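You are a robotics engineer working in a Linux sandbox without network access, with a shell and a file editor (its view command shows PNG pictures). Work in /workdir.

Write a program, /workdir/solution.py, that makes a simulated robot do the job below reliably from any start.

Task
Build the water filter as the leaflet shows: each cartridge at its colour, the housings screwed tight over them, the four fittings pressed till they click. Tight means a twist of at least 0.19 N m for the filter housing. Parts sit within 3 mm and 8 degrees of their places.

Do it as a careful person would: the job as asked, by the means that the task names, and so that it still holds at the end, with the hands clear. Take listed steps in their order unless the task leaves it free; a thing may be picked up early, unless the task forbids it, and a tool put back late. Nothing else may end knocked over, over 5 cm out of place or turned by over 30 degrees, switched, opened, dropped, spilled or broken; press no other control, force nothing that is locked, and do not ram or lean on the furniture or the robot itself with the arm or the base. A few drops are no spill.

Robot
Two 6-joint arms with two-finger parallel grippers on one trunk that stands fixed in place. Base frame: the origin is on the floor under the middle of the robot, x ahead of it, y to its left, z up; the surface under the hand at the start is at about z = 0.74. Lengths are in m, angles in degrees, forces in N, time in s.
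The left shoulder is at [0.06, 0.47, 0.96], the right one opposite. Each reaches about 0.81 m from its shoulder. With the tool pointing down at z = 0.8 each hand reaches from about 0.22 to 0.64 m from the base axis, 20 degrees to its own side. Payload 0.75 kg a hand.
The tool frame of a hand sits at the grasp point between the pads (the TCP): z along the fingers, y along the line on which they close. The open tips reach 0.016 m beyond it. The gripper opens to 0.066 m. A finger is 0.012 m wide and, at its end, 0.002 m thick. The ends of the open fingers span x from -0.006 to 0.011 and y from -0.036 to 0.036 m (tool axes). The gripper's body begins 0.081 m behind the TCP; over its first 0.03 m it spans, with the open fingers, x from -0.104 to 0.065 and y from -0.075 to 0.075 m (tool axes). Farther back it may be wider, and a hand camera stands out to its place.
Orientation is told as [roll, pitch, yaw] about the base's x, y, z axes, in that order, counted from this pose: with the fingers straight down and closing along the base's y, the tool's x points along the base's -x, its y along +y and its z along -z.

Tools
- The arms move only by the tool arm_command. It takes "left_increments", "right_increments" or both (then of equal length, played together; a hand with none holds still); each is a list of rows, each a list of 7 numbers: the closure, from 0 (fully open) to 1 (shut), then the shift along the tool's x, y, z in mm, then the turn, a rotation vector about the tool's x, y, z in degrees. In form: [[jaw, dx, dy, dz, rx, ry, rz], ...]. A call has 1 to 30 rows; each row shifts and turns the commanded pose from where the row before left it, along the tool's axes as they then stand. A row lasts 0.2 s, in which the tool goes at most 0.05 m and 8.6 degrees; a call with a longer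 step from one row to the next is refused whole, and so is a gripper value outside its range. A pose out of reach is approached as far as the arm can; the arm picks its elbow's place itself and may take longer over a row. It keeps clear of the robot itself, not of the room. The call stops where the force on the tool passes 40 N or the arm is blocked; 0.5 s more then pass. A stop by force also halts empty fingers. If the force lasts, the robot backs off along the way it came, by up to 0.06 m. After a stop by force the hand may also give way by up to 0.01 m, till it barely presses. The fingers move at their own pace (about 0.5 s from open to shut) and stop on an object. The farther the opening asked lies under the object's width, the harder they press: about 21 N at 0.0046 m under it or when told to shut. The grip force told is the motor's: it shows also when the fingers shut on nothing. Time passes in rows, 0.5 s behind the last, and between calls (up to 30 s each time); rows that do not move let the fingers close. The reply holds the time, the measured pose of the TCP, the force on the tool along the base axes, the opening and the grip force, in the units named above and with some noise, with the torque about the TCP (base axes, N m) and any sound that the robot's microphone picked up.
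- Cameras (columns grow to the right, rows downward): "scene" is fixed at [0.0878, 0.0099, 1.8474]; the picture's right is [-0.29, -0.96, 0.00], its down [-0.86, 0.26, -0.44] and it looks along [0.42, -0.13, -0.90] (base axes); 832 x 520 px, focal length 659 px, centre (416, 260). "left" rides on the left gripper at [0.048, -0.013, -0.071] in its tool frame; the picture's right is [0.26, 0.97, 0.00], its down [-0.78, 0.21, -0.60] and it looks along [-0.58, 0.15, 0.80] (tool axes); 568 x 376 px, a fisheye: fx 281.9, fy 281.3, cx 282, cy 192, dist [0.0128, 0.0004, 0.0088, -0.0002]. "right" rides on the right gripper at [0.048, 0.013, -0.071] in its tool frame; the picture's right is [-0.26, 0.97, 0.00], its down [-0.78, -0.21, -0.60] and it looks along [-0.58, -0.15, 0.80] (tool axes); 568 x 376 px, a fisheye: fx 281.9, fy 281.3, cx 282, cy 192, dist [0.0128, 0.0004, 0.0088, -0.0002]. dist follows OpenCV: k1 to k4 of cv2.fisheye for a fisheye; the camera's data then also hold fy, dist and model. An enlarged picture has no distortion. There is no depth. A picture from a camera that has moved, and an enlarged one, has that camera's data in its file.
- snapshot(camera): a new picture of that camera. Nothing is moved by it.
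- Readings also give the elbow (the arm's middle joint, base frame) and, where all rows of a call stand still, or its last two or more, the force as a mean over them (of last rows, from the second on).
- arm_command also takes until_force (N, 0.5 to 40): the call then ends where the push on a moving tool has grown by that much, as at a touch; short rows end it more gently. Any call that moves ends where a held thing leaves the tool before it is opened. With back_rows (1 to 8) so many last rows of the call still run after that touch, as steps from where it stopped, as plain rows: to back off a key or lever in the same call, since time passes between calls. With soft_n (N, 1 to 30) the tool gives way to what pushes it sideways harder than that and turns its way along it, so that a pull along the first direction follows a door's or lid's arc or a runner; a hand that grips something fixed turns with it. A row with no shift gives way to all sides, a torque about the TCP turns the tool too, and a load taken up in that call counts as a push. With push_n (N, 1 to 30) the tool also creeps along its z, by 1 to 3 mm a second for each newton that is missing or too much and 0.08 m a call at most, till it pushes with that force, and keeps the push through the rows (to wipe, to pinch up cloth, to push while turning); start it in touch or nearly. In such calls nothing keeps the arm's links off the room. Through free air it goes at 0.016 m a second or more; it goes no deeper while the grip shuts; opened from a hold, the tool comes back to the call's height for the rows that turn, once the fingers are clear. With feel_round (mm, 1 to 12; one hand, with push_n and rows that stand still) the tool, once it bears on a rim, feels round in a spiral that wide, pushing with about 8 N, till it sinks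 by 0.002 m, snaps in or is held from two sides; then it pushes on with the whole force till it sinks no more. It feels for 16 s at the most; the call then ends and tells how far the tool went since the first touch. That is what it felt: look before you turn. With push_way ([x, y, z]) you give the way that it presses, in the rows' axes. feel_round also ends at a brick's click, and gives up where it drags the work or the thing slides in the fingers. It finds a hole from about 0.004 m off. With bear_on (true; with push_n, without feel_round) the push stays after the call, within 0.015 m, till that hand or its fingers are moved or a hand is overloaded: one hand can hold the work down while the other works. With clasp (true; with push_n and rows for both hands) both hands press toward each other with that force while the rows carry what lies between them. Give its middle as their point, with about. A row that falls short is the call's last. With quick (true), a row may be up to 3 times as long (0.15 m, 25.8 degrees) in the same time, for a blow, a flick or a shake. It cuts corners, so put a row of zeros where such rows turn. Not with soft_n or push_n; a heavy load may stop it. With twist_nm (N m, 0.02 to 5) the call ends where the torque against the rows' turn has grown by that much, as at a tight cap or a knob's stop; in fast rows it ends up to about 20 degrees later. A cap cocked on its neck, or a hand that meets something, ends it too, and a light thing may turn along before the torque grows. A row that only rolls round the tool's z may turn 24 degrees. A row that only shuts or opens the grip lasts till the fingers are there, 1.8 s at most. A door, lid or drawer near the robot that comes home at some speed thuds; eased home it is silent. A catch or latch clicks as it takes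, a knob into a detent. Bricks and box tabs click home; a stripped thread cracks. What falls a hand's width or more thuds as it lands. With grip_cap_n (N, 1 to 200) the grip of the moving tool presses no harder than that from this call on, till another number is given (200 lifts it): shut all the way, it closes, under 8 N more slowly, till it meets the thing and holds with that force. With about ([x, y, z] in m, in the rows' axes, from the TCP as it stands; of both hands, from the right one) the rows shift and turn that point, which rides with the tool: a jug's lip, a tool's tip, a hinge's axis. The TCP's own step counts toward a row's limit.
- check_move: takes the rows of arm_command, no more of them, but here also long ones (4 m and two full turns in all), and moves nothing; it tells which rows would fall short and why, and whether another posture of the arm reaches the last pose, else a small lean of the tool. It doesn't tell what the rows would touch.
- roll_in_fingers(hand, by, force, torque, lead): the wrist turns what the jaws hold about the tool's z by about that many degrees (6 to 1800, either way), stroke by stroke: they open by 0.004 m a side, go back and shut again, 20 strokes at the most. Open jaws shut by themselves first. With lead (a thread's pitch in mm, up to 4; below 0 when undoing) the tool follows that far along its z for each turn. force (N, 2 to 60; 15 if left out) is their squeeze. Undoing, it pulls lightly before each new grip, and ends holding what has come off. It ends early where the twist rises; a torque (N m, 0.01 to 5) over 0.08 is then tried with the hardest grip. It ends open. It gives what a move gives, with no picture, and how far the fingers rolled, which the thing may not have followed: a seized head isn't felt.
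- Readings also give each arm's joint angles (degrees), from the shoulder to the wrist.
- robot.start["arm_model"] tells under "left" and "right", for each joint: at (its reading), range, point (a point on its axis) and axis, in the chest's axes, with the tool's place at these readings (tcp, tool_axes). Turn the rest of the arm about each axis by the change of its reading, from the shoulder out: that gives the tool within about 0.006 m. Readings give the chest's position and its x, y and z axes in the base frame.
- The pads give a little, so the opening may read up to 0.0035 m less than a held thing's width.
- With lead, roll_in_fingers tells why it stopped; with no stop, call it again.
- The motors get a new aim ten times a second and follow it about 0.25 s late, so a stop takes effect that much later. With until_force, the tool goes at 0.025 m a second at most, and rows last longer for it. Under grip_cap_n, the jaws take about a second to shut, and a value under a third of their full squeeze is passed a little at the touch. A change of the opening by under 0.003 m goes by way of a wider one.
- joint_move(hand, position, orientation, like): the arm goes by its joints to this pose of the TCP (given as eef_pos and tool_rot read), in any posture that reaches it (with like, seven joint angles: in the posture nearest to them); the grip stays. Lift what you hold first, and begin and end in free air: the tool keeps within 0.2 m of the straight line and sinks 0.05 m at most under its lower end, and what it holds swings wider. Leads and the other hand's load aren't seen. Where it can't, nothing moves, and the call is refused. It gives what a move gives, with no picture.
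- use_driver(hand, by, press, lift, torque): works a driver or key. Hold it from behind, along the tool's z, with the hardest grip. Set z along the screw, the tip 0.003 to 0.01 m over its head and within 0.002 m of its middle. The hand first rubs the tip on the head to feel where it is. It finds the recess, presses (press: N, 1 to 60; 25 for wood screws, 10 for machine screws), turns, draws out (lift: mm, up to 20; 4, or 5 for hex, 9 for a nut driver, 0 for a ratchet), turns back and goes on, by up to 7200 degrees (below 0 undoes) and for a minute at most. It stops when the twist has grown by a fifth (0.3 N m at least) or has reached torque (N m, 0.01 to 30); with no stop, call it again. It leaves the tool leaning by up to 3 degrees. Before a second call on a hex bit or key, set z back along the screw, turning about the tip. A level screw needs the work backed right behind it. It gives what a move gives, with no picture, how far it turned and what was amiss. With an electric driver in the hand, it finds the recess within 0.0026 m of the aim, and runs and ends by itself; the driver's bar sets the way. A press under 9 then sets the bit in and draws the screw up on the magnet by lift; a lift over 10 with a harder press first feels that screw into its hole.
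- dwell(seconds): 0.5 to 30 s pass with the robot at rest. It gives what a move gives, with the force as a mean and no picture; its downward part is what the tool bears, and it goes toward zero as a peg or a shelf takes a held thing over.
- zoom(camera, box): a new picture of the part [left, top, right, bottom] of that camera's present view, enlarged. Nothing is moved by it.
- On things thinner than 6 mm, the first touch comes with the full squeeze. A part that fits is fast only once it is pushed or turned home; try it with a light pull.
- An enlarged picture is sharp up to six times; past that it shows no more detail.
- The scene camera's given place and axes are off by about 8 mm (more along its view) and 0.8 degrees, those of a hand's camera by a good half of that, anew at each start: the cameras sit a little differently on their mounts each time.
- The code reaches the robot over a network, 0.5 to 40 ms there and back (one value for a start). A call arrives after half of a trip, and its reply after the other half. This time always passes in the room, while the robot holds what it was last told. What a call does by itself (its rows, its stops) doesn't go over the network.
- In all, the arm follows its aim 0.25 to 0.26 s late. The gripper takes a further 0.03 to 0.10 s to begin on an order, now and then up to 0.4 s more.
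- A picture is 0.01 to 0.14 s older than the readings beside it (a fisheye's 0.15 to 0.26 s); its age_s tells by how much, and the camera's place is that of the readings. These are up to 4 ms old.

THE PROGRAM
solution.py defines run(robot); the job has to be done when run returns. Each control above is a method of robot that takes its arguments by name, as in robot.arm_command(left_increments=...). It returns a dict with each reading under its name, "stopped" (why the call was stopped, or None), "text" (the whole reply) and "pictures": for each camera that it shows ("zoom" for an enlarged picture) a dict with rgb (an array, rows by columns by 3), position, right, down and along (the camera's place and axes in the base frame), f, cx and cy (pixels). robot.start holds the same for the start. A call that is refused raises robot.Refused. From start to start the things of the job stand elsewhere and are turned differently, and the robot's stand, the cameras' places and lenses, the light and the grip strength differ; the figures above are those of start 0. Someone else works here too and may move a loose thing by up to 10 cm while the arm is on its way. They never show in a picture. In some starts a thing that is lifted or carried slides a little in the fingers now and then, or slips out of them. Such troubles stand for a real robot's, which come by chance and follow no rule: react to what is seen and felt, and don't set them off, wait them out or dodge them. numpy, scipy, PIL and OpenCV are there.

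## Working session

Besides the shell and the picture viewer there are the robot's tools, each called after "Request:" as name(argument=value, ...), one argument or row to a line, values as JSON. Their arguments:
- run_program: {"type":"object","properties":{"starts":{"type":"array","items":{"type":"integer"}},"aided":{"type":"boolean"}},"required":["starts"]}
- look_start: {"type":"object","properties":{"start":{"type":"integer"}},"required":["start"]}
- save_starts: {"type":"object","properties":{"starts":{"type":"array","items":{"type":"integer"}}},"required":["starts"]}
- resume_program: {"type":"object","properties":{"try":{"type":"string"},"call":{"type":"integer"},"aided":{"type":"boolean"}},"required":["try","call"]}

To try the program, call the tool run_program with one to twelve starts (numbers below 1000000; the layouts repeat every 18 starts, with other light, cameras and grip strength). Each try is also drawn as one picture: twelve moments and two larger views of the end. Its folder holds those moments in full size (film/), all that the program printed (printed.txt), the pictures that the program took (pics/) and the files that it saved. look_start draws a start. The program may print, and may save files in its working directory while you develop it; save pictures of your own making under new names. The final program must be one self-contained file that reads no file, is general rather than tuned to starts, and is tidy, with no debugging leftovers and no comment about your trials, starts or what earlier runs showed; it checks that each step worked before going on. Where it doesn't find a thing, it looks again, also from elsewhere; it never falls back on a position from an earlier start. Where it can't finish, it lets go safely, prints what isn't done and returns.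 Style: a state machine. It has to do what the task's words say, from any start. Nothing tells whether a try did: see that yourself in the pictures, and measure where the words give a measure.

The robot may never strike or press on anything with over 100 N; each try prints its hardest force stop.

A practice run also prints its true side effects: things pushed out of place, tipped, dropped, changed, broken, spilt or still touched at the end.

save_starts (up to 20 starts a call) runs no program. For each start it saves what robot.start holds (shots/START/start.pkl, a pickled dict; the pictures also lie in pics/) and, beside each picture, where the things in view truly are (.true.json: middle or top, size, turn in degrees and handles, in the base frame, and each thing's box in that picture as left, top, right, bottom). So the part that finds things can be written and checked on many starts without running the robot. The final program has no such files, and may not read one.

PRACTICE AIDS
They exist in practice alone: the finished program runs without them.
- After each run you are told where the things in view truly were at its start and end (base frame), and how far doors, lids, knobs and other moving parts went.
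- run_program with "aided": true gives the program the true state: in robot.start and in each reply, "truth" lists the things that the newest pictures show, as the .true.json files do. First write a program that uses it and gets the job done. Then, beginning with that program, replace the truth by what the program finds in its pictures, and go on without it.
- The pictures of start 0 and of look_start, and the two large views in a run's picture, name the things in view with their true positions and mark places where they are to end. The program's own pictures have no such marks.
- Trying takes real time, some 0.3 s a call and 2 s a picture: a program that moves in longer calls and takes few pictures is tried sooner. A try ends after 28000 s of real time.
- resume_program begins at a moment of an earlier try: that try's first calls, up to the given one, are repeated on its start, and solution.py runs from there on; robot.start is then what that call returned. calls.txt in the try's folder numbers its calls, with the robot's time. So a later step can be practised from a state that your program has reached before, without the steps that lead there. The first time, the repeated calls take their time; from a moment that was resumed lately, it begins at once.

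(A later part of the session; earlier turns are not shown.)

View /workdir/pics/a.png

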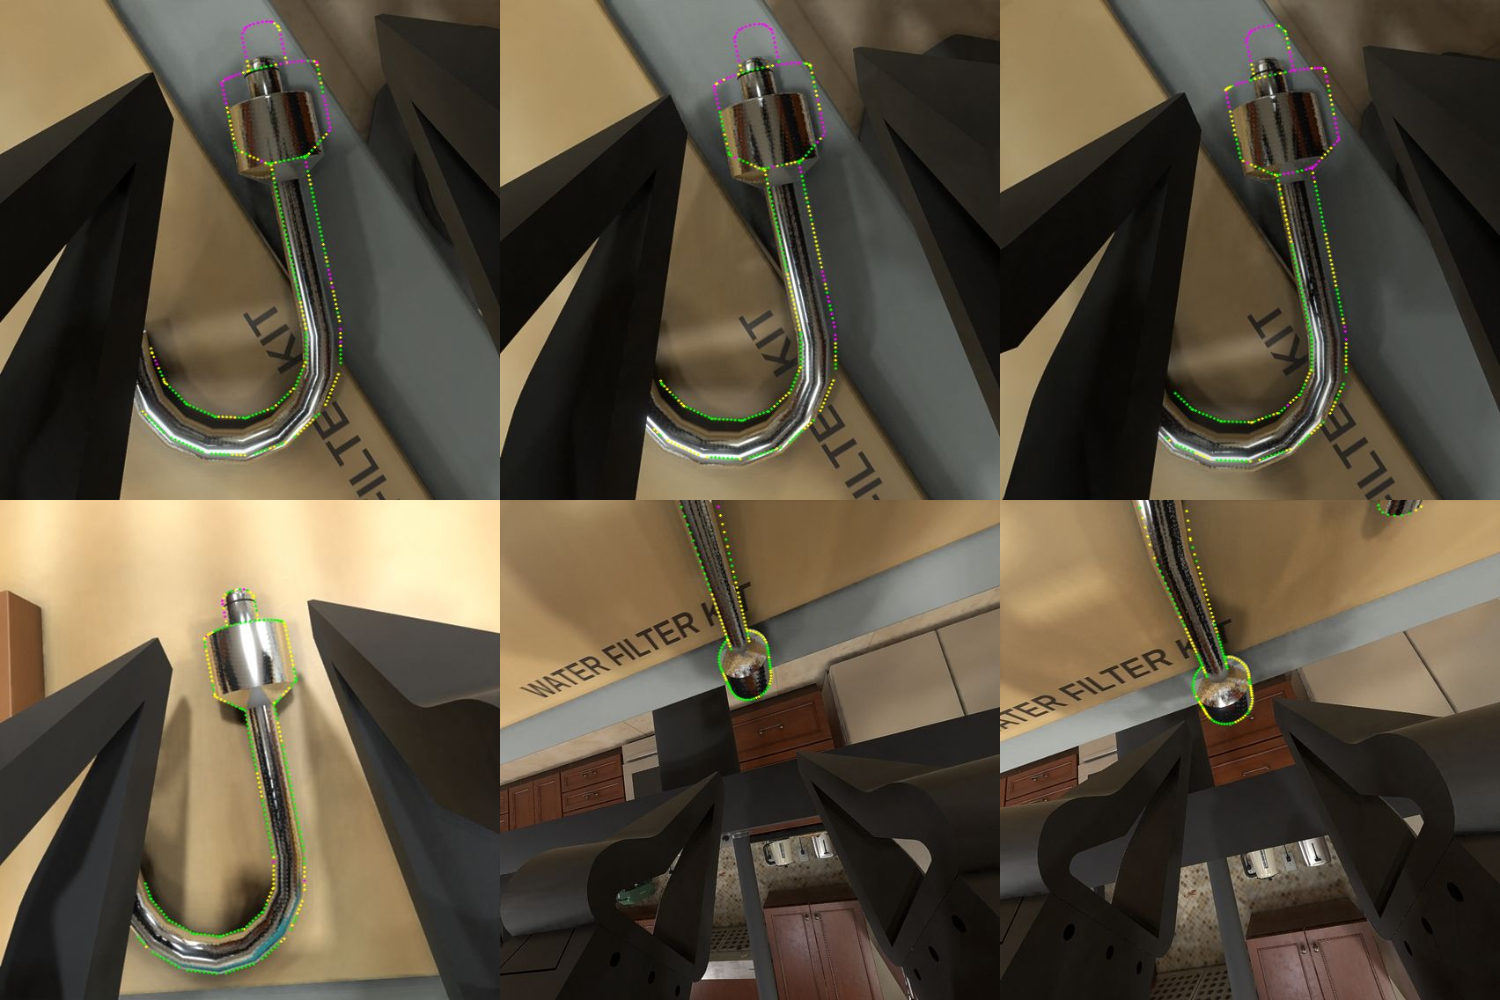

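```bash
cd /workdir; wc -l src/*; cat src/i_skills.py
```

```text
   135 src/a_geometry.py
   131 src/b_shape.py
   253 src/c_vision.py
   114 src/d_parts.py
    94 src/e_belief.py
   282 src/f_arm.py
   395 src/g_world.py
   462 src/h_plan.py
    99 src/h_slide.py
   356 src/i_skills.py
   334 src/j_job.py
  2655 total


# ------------------------------------------------------------------------------------ skills

NUDGED = (spread(0.5 * MM, 0.1 * MM, 0.05 * DEG, 0.2 * DEG), spread(8 * MM, 1 * MM, 0.3 * DEG, 3 * DEG))
SLID = [np.diag([*np.array(slip) * MM, *np.array(swing) * DEG])          # in the fingers, about the pinch
        for slip, swing in (((0.8, 0.4, 0.8), (1, 2, 1)), ((5, 1, 5), (6, 10, 6)), ((7, 1, 7), (10, 35, 10)))]
LOOSE_THREAD = 930 * DEG        # so far a housing turns freely
TIGHT, JAMMED = 0.37, 0.62      # N m, as read with the wrist's own friction


class Setback(Exception):
    """Something did not work out; the job looks again and goes on from what it sees."""


def cube(centre, half):
    return centre + np.vstack([np.eye(3), -np.eye(3)]) * half


class Skills:
    """What the arms can do."""

    def __init__(self, world, planner):
        self.world, self.planner = world, planner

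    # -- getting about

    def go(self, arm, posture):
        """Takes the arm to a posture through free air."""
        if not arm.aim_known:
            arm.reset_aim()
        path = self.planner.route(arm, posture)
        if path is None:
            raise Setback("no free way for the arm")
        if not arm.follow(path, rest=1):
            raise Setback("the arm was stopped on its way")
        if np.abs(arm.angles - posture).max() > 8 * DEG:
            arm.command([], rest=5)
            if np.abs(arm.angles - posture).max() > 8 * DEG:
                arm.aim, arm.aim_known = arm.readings, False
                raise Setback("the arm did not arrive")

    def park(self, arm):
        """Takes the arm to its side, out of the scene camera's view."""
        posture = np.array([72 if arm.side == "left" else -72, -18, 102, 0, 96, 0]) * DEG
        if np.abs(arm.angles - posture).max() > 0.2:
            self.go(arm, posture)
            arm.aim_known = False

    def nearest_arm(self, point):
        return min(self.world.arms, key=lambda arm: norm(point - arm.shoulder))

    def call(self, arm):
        """Makes room for this arm; the first time, it learns where its fingers and camera truly are."""
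        world = self.world
        for other in world.arms:
            if other is not arm:
                self.park(other)
        if arm.calibrated:
            return
        earlier = []
        for _ in range(3):
            posture = self.planner.viewpoint(arm, world.base.middle, 0.22, earlier)
            if posture is None:
                break
            earlier.append(posture)
            self.go(arm, posture)
            self.see_fingers(arm)
            view = arm.look(world.base.points)
            if world.measure(view, world.base, 3) is False:
                self.find_base(view)
            world.take_white(view)
        arm.calibrated = True

    # -- looking

    def see_fingers(self, arm):
        view = arm.look(apply(arm.pose, [(0, 0.05, -0.02), (0, -0.05, -0.02), (0, 0, 0.03)]))
        self.world.measure(view, self.world.fingers[arm], 3, fitter=Fitter(view, [(finger_edges(arm.gap), np.eye(4))], np.zeros(3)))

    def find_again(self, view, thing):
        if self.world.track(view, thing, NUDGED) is False:
            thing.known = False
            raise Setback(f"the {thing.kind.name} is not where it was")

    def find_base(self, view):
        self.find_again(view, self.world.base)

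    def aim_camera(self, point, distance):
        """Brings the nearer hand camera to bear on a point; returns its arm, or None."""
        arm = self.nearest_arm(point)
        self.call(arm)
        posture = self.planner.viewpoint(arm, point, distance, [arm.angles])
        if posture is not None:
            self.go(arm, posture)
            return arm
        return None

    def see_loose(self, arm, thing):
        world = self.world
        view = arm.look(cube(thing.middle, thing.radius + 0.02))
        doubts = [world.rest_doubt(thing, thing.pose, across, across / thing.radius) for across in (0.7 * MM, 6 * MM)]
        if world.track(view, thing, [0.4 * doubts[0], doubts[1]]) is False:
            thing.known = False
            world.mirages.append((thing.kind, thing.middle))
            raise Setback(f"the {thing.kind.name} is not where it was")

    def study(self, thing):
        """Takes a closer look at a loose part, from a new side."""
        arm = self.aim_camera(thing.middle, 0.13 + thing.radius)
        if arm is not None:
            self.see_loose(arm, thing)

    def check_hold(self, leg):
        arm, thing = leg.arm, leg.thing
        if arm.gap < 4 * MM:
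            arm.held, thing.known = None, False
            thing.pass_to(None)
            raise Setback(f"the {thing.kind.name} slipped out of the fingers")

    def see_held(self, leg, view):
        self.check_hold(leg)
        thing = leg.thing
        to_middle = twist_map(PINCH, apply(thing.local, thing.pivot), np.eye(3))
        return self.world.track(view, thing, [to_middle @ doubt for doubt in SLID])

    def see_stop(self, leg):
        """Measures what is held against what it is to go on or in."""
        arm, stop = leg.arm, leg.stop
        view = arm.look(np.vstack([leg.thing.points, cube(stop.pose[:3, 3], 0.06 if stop.support else 0.0)]))
        if stop.support is not None:
            self.find_again(view, stop.support)
        self.see_held(leg, view)

    def see_seated(self, arm, thing):
        view = arm.look(np.vstack([thing.points, cube(thing.pose[:3, 3], 0.06)]))
        self.find_base(view)
        return self.world.track(view, thing, (spread(1 * MM, tilt=2 * DEG), spread(5 * MM, tilt=8 * DEG)))

    # -- picking

    def take_hold(self, arm, tool, width, name):
        """Comes down to the tool pose and shuts the fingers on something of this width."""
        arm.settle(raised(tool, 0.018), 3 * MM, PINCH, 1)
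        arm.line(tool, 0.006)
        arm.settle(tool, 1.5 * MM, PINCH, 2)
        if norm(apply(arm.pose, PINCH) - apply(tool, PINCH)) < 6 * MM:
            arm.grip(0)
            if abs(arm.gap + 1.5 * MM - width) < 4.5 * MM:
                return
        self.planner.barred.append((arm, tool))
        self.let_go(arm, width)
        raise Setback(f"the fingers missed the {name}")

    def let_go(self, arm, width):
        arm.grip(opening_for(width))
        arm.held = None
        arm.line(raised(arm.pose, HOVER), 0.012, rest=1)

    def pick(self, leg):
        arm, thing, planner = leg.arm, leg.thing, self.planner
        self.call(arm)
        arm.jaw = 1 - opening_for(leg.width) / OPEN
        height = HOVER if np.isfinite(planner.strain(arm, (thing.pose @ leg.grasp)[None], (HOVER,))) else 0.025
        self.go(arm, arm.solve(raised(thing.pose @ leg.grasp, height)))
        for above in (height, 0.018):
            if above < height:
                arm.settle(raised(thing.pose @ leg.grasp, height), 5 * MM, PINCH, 1)
                arm.line(raised(thing.pose @ leg.grasp, above), 0.012, rest=1)
            self.see_loose(arm, thing)
            tool = thing.pose @ leg.grasp
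            if planner.tool_costs(arm, raised(tool, GRAZE + 1 * MM)[None], leg.width, planner.obstacles(thing), 0.02, True)[0] == np.inf:
                raise Setback(f"the {thing.kind.name} needs another grasp")
        leg.origin = Stop(None, thing.pose, 0.0)
        self.take_hold(arm, tool, leg.width, thing.kind.name)
        arm.held = thing
        thing.pass_to(arm)
        self.centre_in_hand(leg)
        arm.line(raised(arm.pose, height), 0.012, rest=1)
        if not self.see_held(leg, arm.look(thing.points)):
            planner.barred.append((arm, tool))

    @staticmethod
    def centre_in_hand(leg):
        """Shutting the fingers has pushed the part into line with them."""
        thing, planned = leg.thing, inverse(leg.grasp)
        change = twist_between(thing.local, planned, PINCH) * (0, 1, 0, 0.7, 0, 0.7)
        thing.local = moved(thing.local, change, PINCH)
        thing.loosen(np.diag([0.7 * MM, 0.7 * MM, 0.7 * MM, 3 * DEG, 2.5 * DEG, 3 * DEG]))

    # -- putting

    def bring(self, leg):
        """Brings the held part over its stop and lines it up there."""
        arm, thing = leg.arm, leg.thing
        for height in (0.022, 0.022, 0.005) if leg.stop.depth else (0.022,):
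            stop = self.planner.fit_stop(leg, [leg.stop])
            if stop is None:
                leg.failures += 1
                raise Setback(f"the {thing.kind.name} can't be put there as it is held")
            leg.stop = stop
            tool = raised(stop.pose, stop.depth + height) @ inverse(thing.local)
            distance, angle = gap_between(arm.pose, tool)
            if distance > 0.035 or angle > 12 * DEG:
                self.go(arm, arm.solve(tool))
            elif distance > 3 * MM or angle > 1.5 * DEG:
                arm.line(tool, 0.006, rest=1)
            else:
                continue
            self.see_stop(leg)

    @staticmethod
    def height_over(leg):
        thing, stop = leg.thing, leg.stop
        return (inverse(stop.pose) @ thing.pose)[2, 3] if stop.support else thing.middle[2] - apply(stop.pose, thing.pivot)[2]

    def lower(self, leg, aside):
        """Lowers the part onto or into its stop; returns how far above its place it stays."""
        arm, thing, stop = leg.arm, leg.thing, leg.stop
        rest = shift(aside) @ stop.pose @ inverse(thing.local)
        arm.settle(raised(rest, self.height_over(leg)), (0.7 if stop.depth else 4) * MM, thing.local[:3, 3], 2)
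        stages = [(stop.depth - 0.006, 0.003), (min(stop.depth - 0.006, 0.008), 0.01), (-0.004, 0.004)]
        for height, step in stages if stop.depth else [(-0.003, 0.005)]:
            if self.height_over(leg) > height + 1 * MM:
                arm.line(raised(rest, height), step, free=False)
                if self.height_over(leg) > max(height, 0) + 4.5 * MM:
                    break
        return self.height_over(leg)

    def put(self, leg):
        """Sets the held part in its stop, and keeps hold of it."""
        arm, thing = leg.arm, leg.thing
        for attempt in range(6):
            self.bring(leg)
            stop = leg.stop
            aside = 1.3 * MM * (attempt > 1) * rot_z(attempt * np.pi / 2) @ unit((thing.middle - arm.camera.pose[:3, 3]) * (1, 1, 0))
            if self.lower(leg, aside) < 7 * MM or not stop.depth:
                return self.check_hold(leg)
            arm.line(raised(arm.pose, stop.depth + 0.012 - self.height_over(leg)), 0.006, rest=1)
            thing.loosen(spread(1 * MM, tilt=2 * DEG))
            self.see_stop(leg)
        leg.failures += 1
        raise Setback(f"the {thing.kind.name} does not go in")

    @staticmethod
    def press(leg):
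        """Presses straight down till it clicks."""
        for force in (6, 11, 17, 24, 32):
            if not leg.arm.clicked:
                leg.arm.push(-UP * force, leg.thing.pose[:3, 3])

    def leave(self, leg):
        """Eases off, lets go of the part and draws back."""
        arm, thing, base = leg.arm, leg.thing, self.world.base
        arm.push(-UP * 1.5, thing.pose[:3, 3] if leg.stop.depth else thing.middle, rows=2)
        thing.pass_to(base if leg.stop.support is base else None)
        self.let_go(arm, leg.width)

    # -- screwing

    def screw_tool(self, stroke, azimuth):
        return self.world.base.pose @ self.planner.screw_grasp(stroke.place, stroke.lean, azimuth)

    def see_boss(self, stroke):
        self.find_base(stroke.arm.look(cube(apply(self.world.base.pose, np.array([*stroke.place, 0]) * MM), 0.11)))

    def span(self, stroke):
        """Brings the open fingers round the top of a housing."""
        arm = stroke.arm
        self.call(arm)
        arm.jaw = 0.0
        self.go(arm, arm.solve(raised(self.screw_tool(stroke, stroke.at), 0.035)))
        self.see_boss(stroke)
        arm.settle(raised(self.screw_tool(stroke, stroke.at), 0.035), 3 * MM, PINCH, 1)
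        arm.line(self.screw_tool(stroke, stroke.at), 0.009)

    def swing(self, stroke, azimuth, **options):
        """Turns the hand about the housing's axis to this azimuth."""
        arm = stroke.arm
        azimuths = np.linspace(stroke.at, azimuth, int(abs(azimuth - stroke.at) / (7 * DEG)) + 2)
        postures = np.array([arm.solve(self.screw_tool(stroke, each)) for each in azimuths])
        if stroke.lean:
            arrived = arm.follow(postures[1:], careful=True, **options)
        else:
            arrived = arm.roll(stroke.at - azimuth, **options)
        stroke.at = azimuth if arrived else azimuths[norm(postures - arm.angles).argmin()]
        return arrived

    def turn(self, stroke, loose):
        """One stroke, brisk for this angle and then by feel.  Returns the angle and whether the twist ended it."""
        arm, torque, firm = stroke.arm, 0.0, False
        if not arm.aim_known:
            arm.reset_aim()
        if stroke.at - stroke.last < 15 * DEG:
            self.swing(stroke, stroke.first)
            self.see_boss(stroke)
        arm.settle(self.screw_tool(stroke, stroke.at), 2 * MM, PINCH, 2)
        arm.grip(0)
        if abs(arm.gap - 53 * MM) > 4 * MM:
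            self.let_go(arm, OPEN)
            raise Setback("the fingers missed the housing")
        begin = stroke.at
        if not stroke.lean:
            arm.push(-UP * 3, arm.pose[:3, 3], rows=1)
        while stroke.at > stroke.last and not firm:
            brisk = (loose or 0) - (begin - stroke.at)
            if brisk > 20 * DEG:
                arrived = self.swing(stroke, max(stroke.last, stroke.at - brisk), twist_nm=0.7 if stroke.lean else 0.4)
            else:
                gently = torque > 0.16 or (loose is None and stroke.at == begin)
                arrived = self.swing(stroke, max(stroke.last, stroke.at - (5 if gently else 13) * DEG))
            torque = arm.twist / np.cos(stroke.lean)
            firm = not arrived or torque > (JAMMED if brisk > 20 * DEG and stroke.lean else TIGHT)
        arm.grip(OPEN)
        return begin - stroke.at, firm and (torque > TIGHT or brisk > 20 * DEG)

    # -- sliding the board

    def see_block(self, hold):
        block = apply(self.world.board.pose @ hold.grasp, PINCH)
        self.find_again(hold.arm.look(cube(block, 0.08)), self.world.board)

    def slide(self, slide):
        """Takes the board by its blocks with both hands and slides it."""
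        board, riders, holding = self.world.board, self.world.riders()[1:], []
        arms = [hold.arm for hold in slide.holds]
        for arm in arms[::-1]:
            if not arm.calibrated:
                self.call(arm)
        try:
            for hold in slide.holds:
                hold.arm.jaw = 1 - opening_for(hold.width) / OPEN
                self.go(hold.arm, hold.arm.solve(raised(board.pose @ hold.grasp, HOVER)))
                self.see_block(hold)
                hold.arm.settle(raised(board.pose @ hold.grasp, HOVER), 5 * MM, PINCH, 1)
                self.take_hold(hold.arm, board.pose @ hold.grasp, hold.width, "block")
                holding.append(hold)
            before = np.mean([apply(arm.pose, PINCH) for arm in arms], 0)
            count = int(norm(slide.move) / 0.005) + 1
            drive({arm: arm.aims(arm.straight(shift(slide.move) @ arm.pose, count), True) for arm in arms}, rest=2)
            move = (np.mean([apply(arm.pose, PINCH) for arm in arms], 0) - before) * (1, 1, 0)
        finally:
            for hold in holding:
                hold.arm.push(UP * 0.1, apply(hold.arm.pose, PINCH), rows=1)
            for hold in holding:
                self.let_go(hold.arm, hold.width)
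        for thing in riders:
            thing.pass_to(board)
        board.local = shift(move) @ board.local
        board.loosen(spread(2 * MM, 0.2 * MM, 0.1 * DEG, 0.5 * DEG))
        try:
            for hold in slide.holds:
                self.see_block(hold)
        finally:
            for thing in riders:
                thing.pass_to(None)
```

```bash
cd /workdir; cat src/j_job.py
```

```text
# ----------------------------------------------------------------------------- state machine

HOME = 0.035                # so near to where it stood the board is to end


@dataclass(eq=False)
class Step:
    """One thing to be done; steps of one stage may be taken in any order."""
    stage: int
    kind: Kind
    seat: Seat
    thing: Thing = None     # the part, once it sits in this place
    turned: float = 0.0     # how far a housing has been screwed on
    firm: bool = False      # whether the twist ended the last stroke
    proofs: int = 0         # fresh grips in a row that could hardly turn it
    done: bool = False


class Job:
    """Each state is a method that returns the next state, or None at the end."""

    PATIENCE = 14           # setbacks and legs that one step may take

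    def __init__(self, robot):
        self.world = World(robot)
        self.planner = Planner(self.world)
        self.mover = Mover(self.world, self.planner)
        self.skills = Skills(self.world, self.planner)
        self.steps = [Step(0, kind, seat) for kind, seat in CARTRIDGE_SEATS.items()]
        self.steps += [Step(1, HOUSING, seat) for seat in HOUSING_SEATS]
        self.steps += [Step(2 + number, kind, seat) for number, (kind, seat) in enumerate(FITTING_SEATS.items())]
        self.step = self.leg = self.slide = self.stroke = self.board_home = None
        self.efforts, self.slides, self.inspections, self.ready = 0, 0, 0, False
        self.put_aside, self.searched, self.hidden = [], [], []

    def run(self, state):
        while state is not None:
            try:
                state = state()
            except (Setback, self.world.robot.Refused) as trouble:
                print(f"Setback: {trouble}.")
                self.efforts += 1
                state = self.choose if self.efforts < self.PATIENCE + 6 else self.report

    def holding(self):
        return self.leg is not None and self.leg.arm.held is not None

    def loose(self, kind=None):
        return [part for part in self.world.parts if part.parent is None and kind in (None, part.kind)]

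    def missing(self):
        """The loose parts to look for; one that a search has failed to find can wait till its turn."""
        kinds = [step.kind for step in self.due()] if self.ready else []
        return [part for part in self.loose() if not part.known and (part.kind in kinds or part not in self.hidden)]

    def seat_of(self, part):
        return next(step.seat for step in self.steps if step.kind is part.kind)

    def due(self):
        """The steps that may be taken now; of the housings, the farthest comes first."""
        left = [step for step in self.steps if not step.done]
        due = [step for step in left if step.thing is not None] or [step for step in left if step.stage == left[0].stage]
        if due and due[0].kind is HOUSING:
            places = [apply(self.world.base.pose, step.seat.pose[:3, 3]) for step in due]
            return [due[np.argmax([norm(place - self.skills.nearest_arm(place).shoulder) for place in places])]]
        return due

    # -- finding things

    def look_round(self):
        """Clears the view and finds everything whose place isn't known."""
        world = self.world
        for arm in world.arms:
            self.skills.park(arm)
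        world.survey()
        if not (world.base.known and world.board.known):
            raise Setback("the base or its board is not to be seen")
        return self.search if self.missing() and not self.holding() else self.choose

    def search(self):
        """Looks with the hand cameras, in one more place, for parts that the scene camera doesn't show."""
        world, missing = self.world, self.missing()
        spots = [apply(world.board.pose, (x, y, 0)) for x in (-0.38, -0.19, 0, 0.19, 0.38) for y in (-0.14, 0.02, 0.18)]
        left = [number for number in range(len(spots)) if number not in self.searched]
        if not missing:
            self.searched = []
            return self.plan
        if not left:
            self.searched, self.hidden = [], missing
            self.efforts += 3
            raise Setback(f"the {missing[0].kind.name} is not to be found")
        self.searched.append(min(left, key=lambda number: norm(spots[number] - missing[0].middle)))
        spot = spots[self.searched[-1]]
        arm = self.skills.aim_camera(spot, 0.24)
        if arm is not None:
            view = arm.look(cube(spot, 0.15))
            for part in missing:
                world.find(view, part, spot)
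        return self.search

    # -- deciding

    def choose(self):
        """Checks that things still are where they were."""
        world = self.world
        if self.holding():
            self.skills.check_hold(self.leg)
            self.leg.failures += 1
            if self.leg.failures > 2 or self.efforts >= self.PATIENCE:
                return self.set_down
            return self.put if world.base.known else self.look_round
        if self.efforts >= self.PATIENCE or (world.base.known and not self.due()):
            return self.inspect
        if world.base.known:
            world.refresh()
        return self.plan if world.base.known and world.board.known and not self.missing() else self.look_round

    def plan(self):
        """Plans the next leg of the job."""
        due = self.due()
        if not due:
            return self.choose
        if not self.ready:
            return self.make_room
        if due[0].thing is not None:
            self.step = due[0]
            return self.screw
        choices = [(step, part) for step in due for part in self.loose(step.kind) if part.known]
        legs = [(leg, step) for step, part in choices for leg in [self.best_leg(part, step.seat)] if leg is not None]
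        if legs:
            self.leg, self.step = min(legs, key=lambda entry: entry[0].cost)
            return self.pick
        step, part = choices[self.efforts % len(choices)]
        if self.efforts % 2 and self.neighbour_aside(part, part.middle, apply(self.world.base.pose, step.seat.pose[:3, 3])):
            return self.pick
        self.ready = self.efforts != 4
        self.skills.study(part)
        raise Setback(f"no way to take the {part.kind.name}")

    def best_leg(self, part, seat):
        """A cartridge that lies may be stood up on either end."""
        leg = self.planner.next_leg(part, seat)
        if part.kind in CARTRIDGE_SEATS and part.pose[2, 2] < 0.7:
            flip = frame(UPSIDE_DOWN, 2 * part.pivot)
            part.local = part.local @ flip
            other = self.planner.next_leg(part, seat)
            if other is not None and (leg is None or other.cost < leg.cost):
                return other
            part.local = part.local @ flip
        return leg

    def aside(self, part, keep_out, move):
        """Plans to put a part out of the way, three times at the most; returns whether there is such a leg."""
        if self.put_aside.count(part) > 2:
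            return False
        self.put_aside.append(part)
        self.leg = self.planner.leg_aside(part, self.seat_of(part), keep_out, move)
        if self.leg is None and self.put_aside.count(part) == 1:
            self.skills.study(part)
        return self.leg is not None

    def neighbour_aside(self, spared, *places):
        """Plans to take the nearest other loose part away from these places."""
        keep_out = [Shape().lathe([(0, 100), (200, 100)], np.append(place[:2], TABLE) / MM) for place in places]
        near = [(part.distance(np.array(places)).min(), part) for part in self.loose() if part.known and part is not spared]
        return any(self.aside(part, keep_out, np.zeros(3)) for gap, part in sorted(near, key=lambda entry: entry[0]) if gap < 0.11)

    def make_room(self):
        """Before the work: the base within easy reach, and the small parts clear of it."""
        world = self.world
        self.skills.call(self.skills.nearest_arm(world.base.middle))
        if self.board_home is None:
            self.board_home = world.board.middle
        fixed = [part for part in world.parts if self.put_aside.count(part) > 2]
        self.slide = self.mover.nearer(fixed) if self.slides < 2 and self.efforts < 10 else None
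        if self.slide and self.slide.blockers:
            spaces = self.mover.hand_spaces(self.slide)
            return self.pick if self.aside(self.slide.blockers[0], spaces, self.slide.move) else self.make_room
        if self.slide:
            return self.move_board
        for part in self.loose() if self.efforts < 10 else []:
            if part.known and part.kind in FITTING_SEATS and self.planner.is_crowded(part, np.zeros(3)) and self.aside(part, [], np.zeros(3)):
                return self.pick
        self.ready, self.efforts = True, 5 * any(step.done for step in self.steps)
        return self.choose

    # -- acting

    def move_board(self):
        self.skills.slide(self.slide)
        self.slides += 1
        return self.look_round

    def pick(self):
        self.skills.pick(self.leg)
        return self.put

    def put(self):
        self.leg.arm.clicked = False
        self.skills.put(self.leg)
        return self.seat if self.leg.stop.support is self.world.base else self.release

    def set_down(self):
        """Puts down a part that can't go where it was meant to."""
        leg, planner = self.leg, self.planner
        stop = planner.fit_stop(leg, planner.level_stops(leg.thing, planner.obstacles(leg.thing)) + [leg.origin])
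        if stop is not None and leg.failures < 6:
            leg.stop = stop
            self.skills.put(leg)
        return self.release

    def release(self):
        """Leaves a part at a stop on its way."""
        leg = self.leg
        self.efforts += 1
        self.skills.leave(leg)
        leg.thing.pass_to(None)
        leg.thing.loosen(spread(1 * MM, tilt=3 * DEG))
        self.skills.see_loose(leg.arm, leg.thing)
        return self.choose

    def seat(self):
        """Leaves a part on the base, a fitting pressed home, and checks how it sits."""
        leg, step, part = self.leg, self.step, self.leg.thing
        if step.kind in FITTING_SEATS:
            self.skills.press(leg)
        self.skills.leave(leg)
        step.thing = part
        try:
            seen = self.skills.see_seated(leg.arm, part)
        except Setback:
            seen = None
        if not self.sits_well(step, seen) or (step.kind in FITTING_SEATS and not leg.arm.clicked):
            step.thing = None
            part.pass_to(None)
            raise Setback(f"the {part.kind.name} does not sit in its place")
        part.put(step.seat.pose, spread(0.5 * MM, tilt=0.5 * DEG), self.world.base)
        if step.kind is not HOUSING:
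            step.done, self.efforts = True, 0
        return self.choose

    @staticmethod
    def sits_well(step, seen):
        miss = inverse(step.seat.pose) @ step.thing.local
        offset = np.abs(apply(miss, step.thing.pivot) - step.thing.pivot)
        turned = not step.kind.round and abs(heading(miss[:3, 0])) > 6.5 * DEG
        near = offset.max() < (10 if step.kind is HOUSING else 6.5) * MM
        return seen is not False and near and miss[2, 2] > np.cos(8 * DEG) and not turned

    def screw(self):
        """Brings a hand to a housing that stands on its thread."""
        place = self.step.seat.place
        inside = [step.thing for step in self.steps if step.seat.place == place]
        self.stroke = self.planner.best_stroke(self.world.base.pose, place, self.planner.obstacles(*inside))
        if self.stroke is None or self.stroke.first - self.stroke.last < 60 * DEG:
            if self.neighbour_aside(None, self.step.thing.middle):
                return self.pick
        if self.stroke is None:
            raise Setback("no room to turn the housing")
        self.skills.span(self.stroke)
        return self.turn

    def turn(self):
        """One stroke.  The housing is tight once fresh grips can hardly turn it; a leaning hand feels less well."""
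        step, needed = self.step, 3 if self.stroke.lean else 1
        angle, step.firm = self.skills.turn(self.stroke, None if step.firm else LOOSE_THREAD - step.turned)
        step.turned += max(angle, 5 * DEG)
        step.proofs = step.proofs + 1 if step.firm and angle < 22 * DEG else 0
        tight = step.proofs >= needed + 3 * (step.turned < LOOSE_THREAD)
        if not tight and step.turned < 2 * LOOSE_THREAD:
            return self.turn
        self.skills.let_go(self.stroke.arm, OPEN)
        if not tight:
            step.thing.pass_to(None)
            step.thing, step.turned, step.firm, step.proofs = None, 0.0, False, 0
            self.efforts += 3
            raise Setback("a housing does not get tight")
        step.thing.local = raised(step.seat.pose, -5.8 * MM)
        step.done, self.efforts = True, 0
        return self.choose

    # -- ending

    def inspect(self):
        """Checks that the fittings still sit in their places; one that doesn't is done again."""
        world, skills = self.world, self.skills
        for arm in world.arms:
            skills.park(arm)
        if self.due() or self.inspections == 2:
            return self.tidy
        self.inspections += 1
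        view = world.close_up(np.vstack([step.thing.points for step in self.steps]))
        skills.find_base(view)
        for step in self.steps:
            if step.kind in FITTING_SEATS and world.is_there(view, step.thing) is False:
                arm = skills.aim_camera(step.thing.middle, 0.13 + step.thing.radius)
                seen = None if arm is None else skills.see_seated(arm, step.thing)
                if not self.sits_well(step, seen):
                    step.thing.pass_to(None)
                    step.thing, step.done = None, False
                    raise Setback(f"the {step.kind.name} has left its place")
        return self.tidy

    def tidy(self):
        """Slides the board back to where it stood, and takes the hands away."""
        world = self.world
        for arm in world.arms:
            self.skills.park(arm)
        if self.board_home is None or not world.base.known:
            return self.report
        if not world.board.known or not world.track(world.close_up(world.board.points), world.board, NUDGED):
            world.find(world.overview(), world.board)
        move = (self.board_home - world.board.middle) * (1, 1, 0)
        self.slide = self.mover.slide(move, world.parts) if world.board.known and norm(move) > HOME and self.slides < 5 else None
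        if self.slide is None:
            return self.report
        self.skills.slide(self.slide)
        self.slides += 1
        return self.tidy

    def report(self):
        if self.holding():
            self.skills.let_go(self.leg.arm, self.leg.width)
        left = [step.kind.name for step in self.steps if not step.done]
        if self.board_home is not None and norm(self.board_home - self.world.board.middle) > HOME:
            left.append("putting the board back")
        print(f"Not done: {', '.join(left)}." if left else "The filter is built.")


def run(robot):
    job = Job(robot)
    job.run(job.look_round)
```

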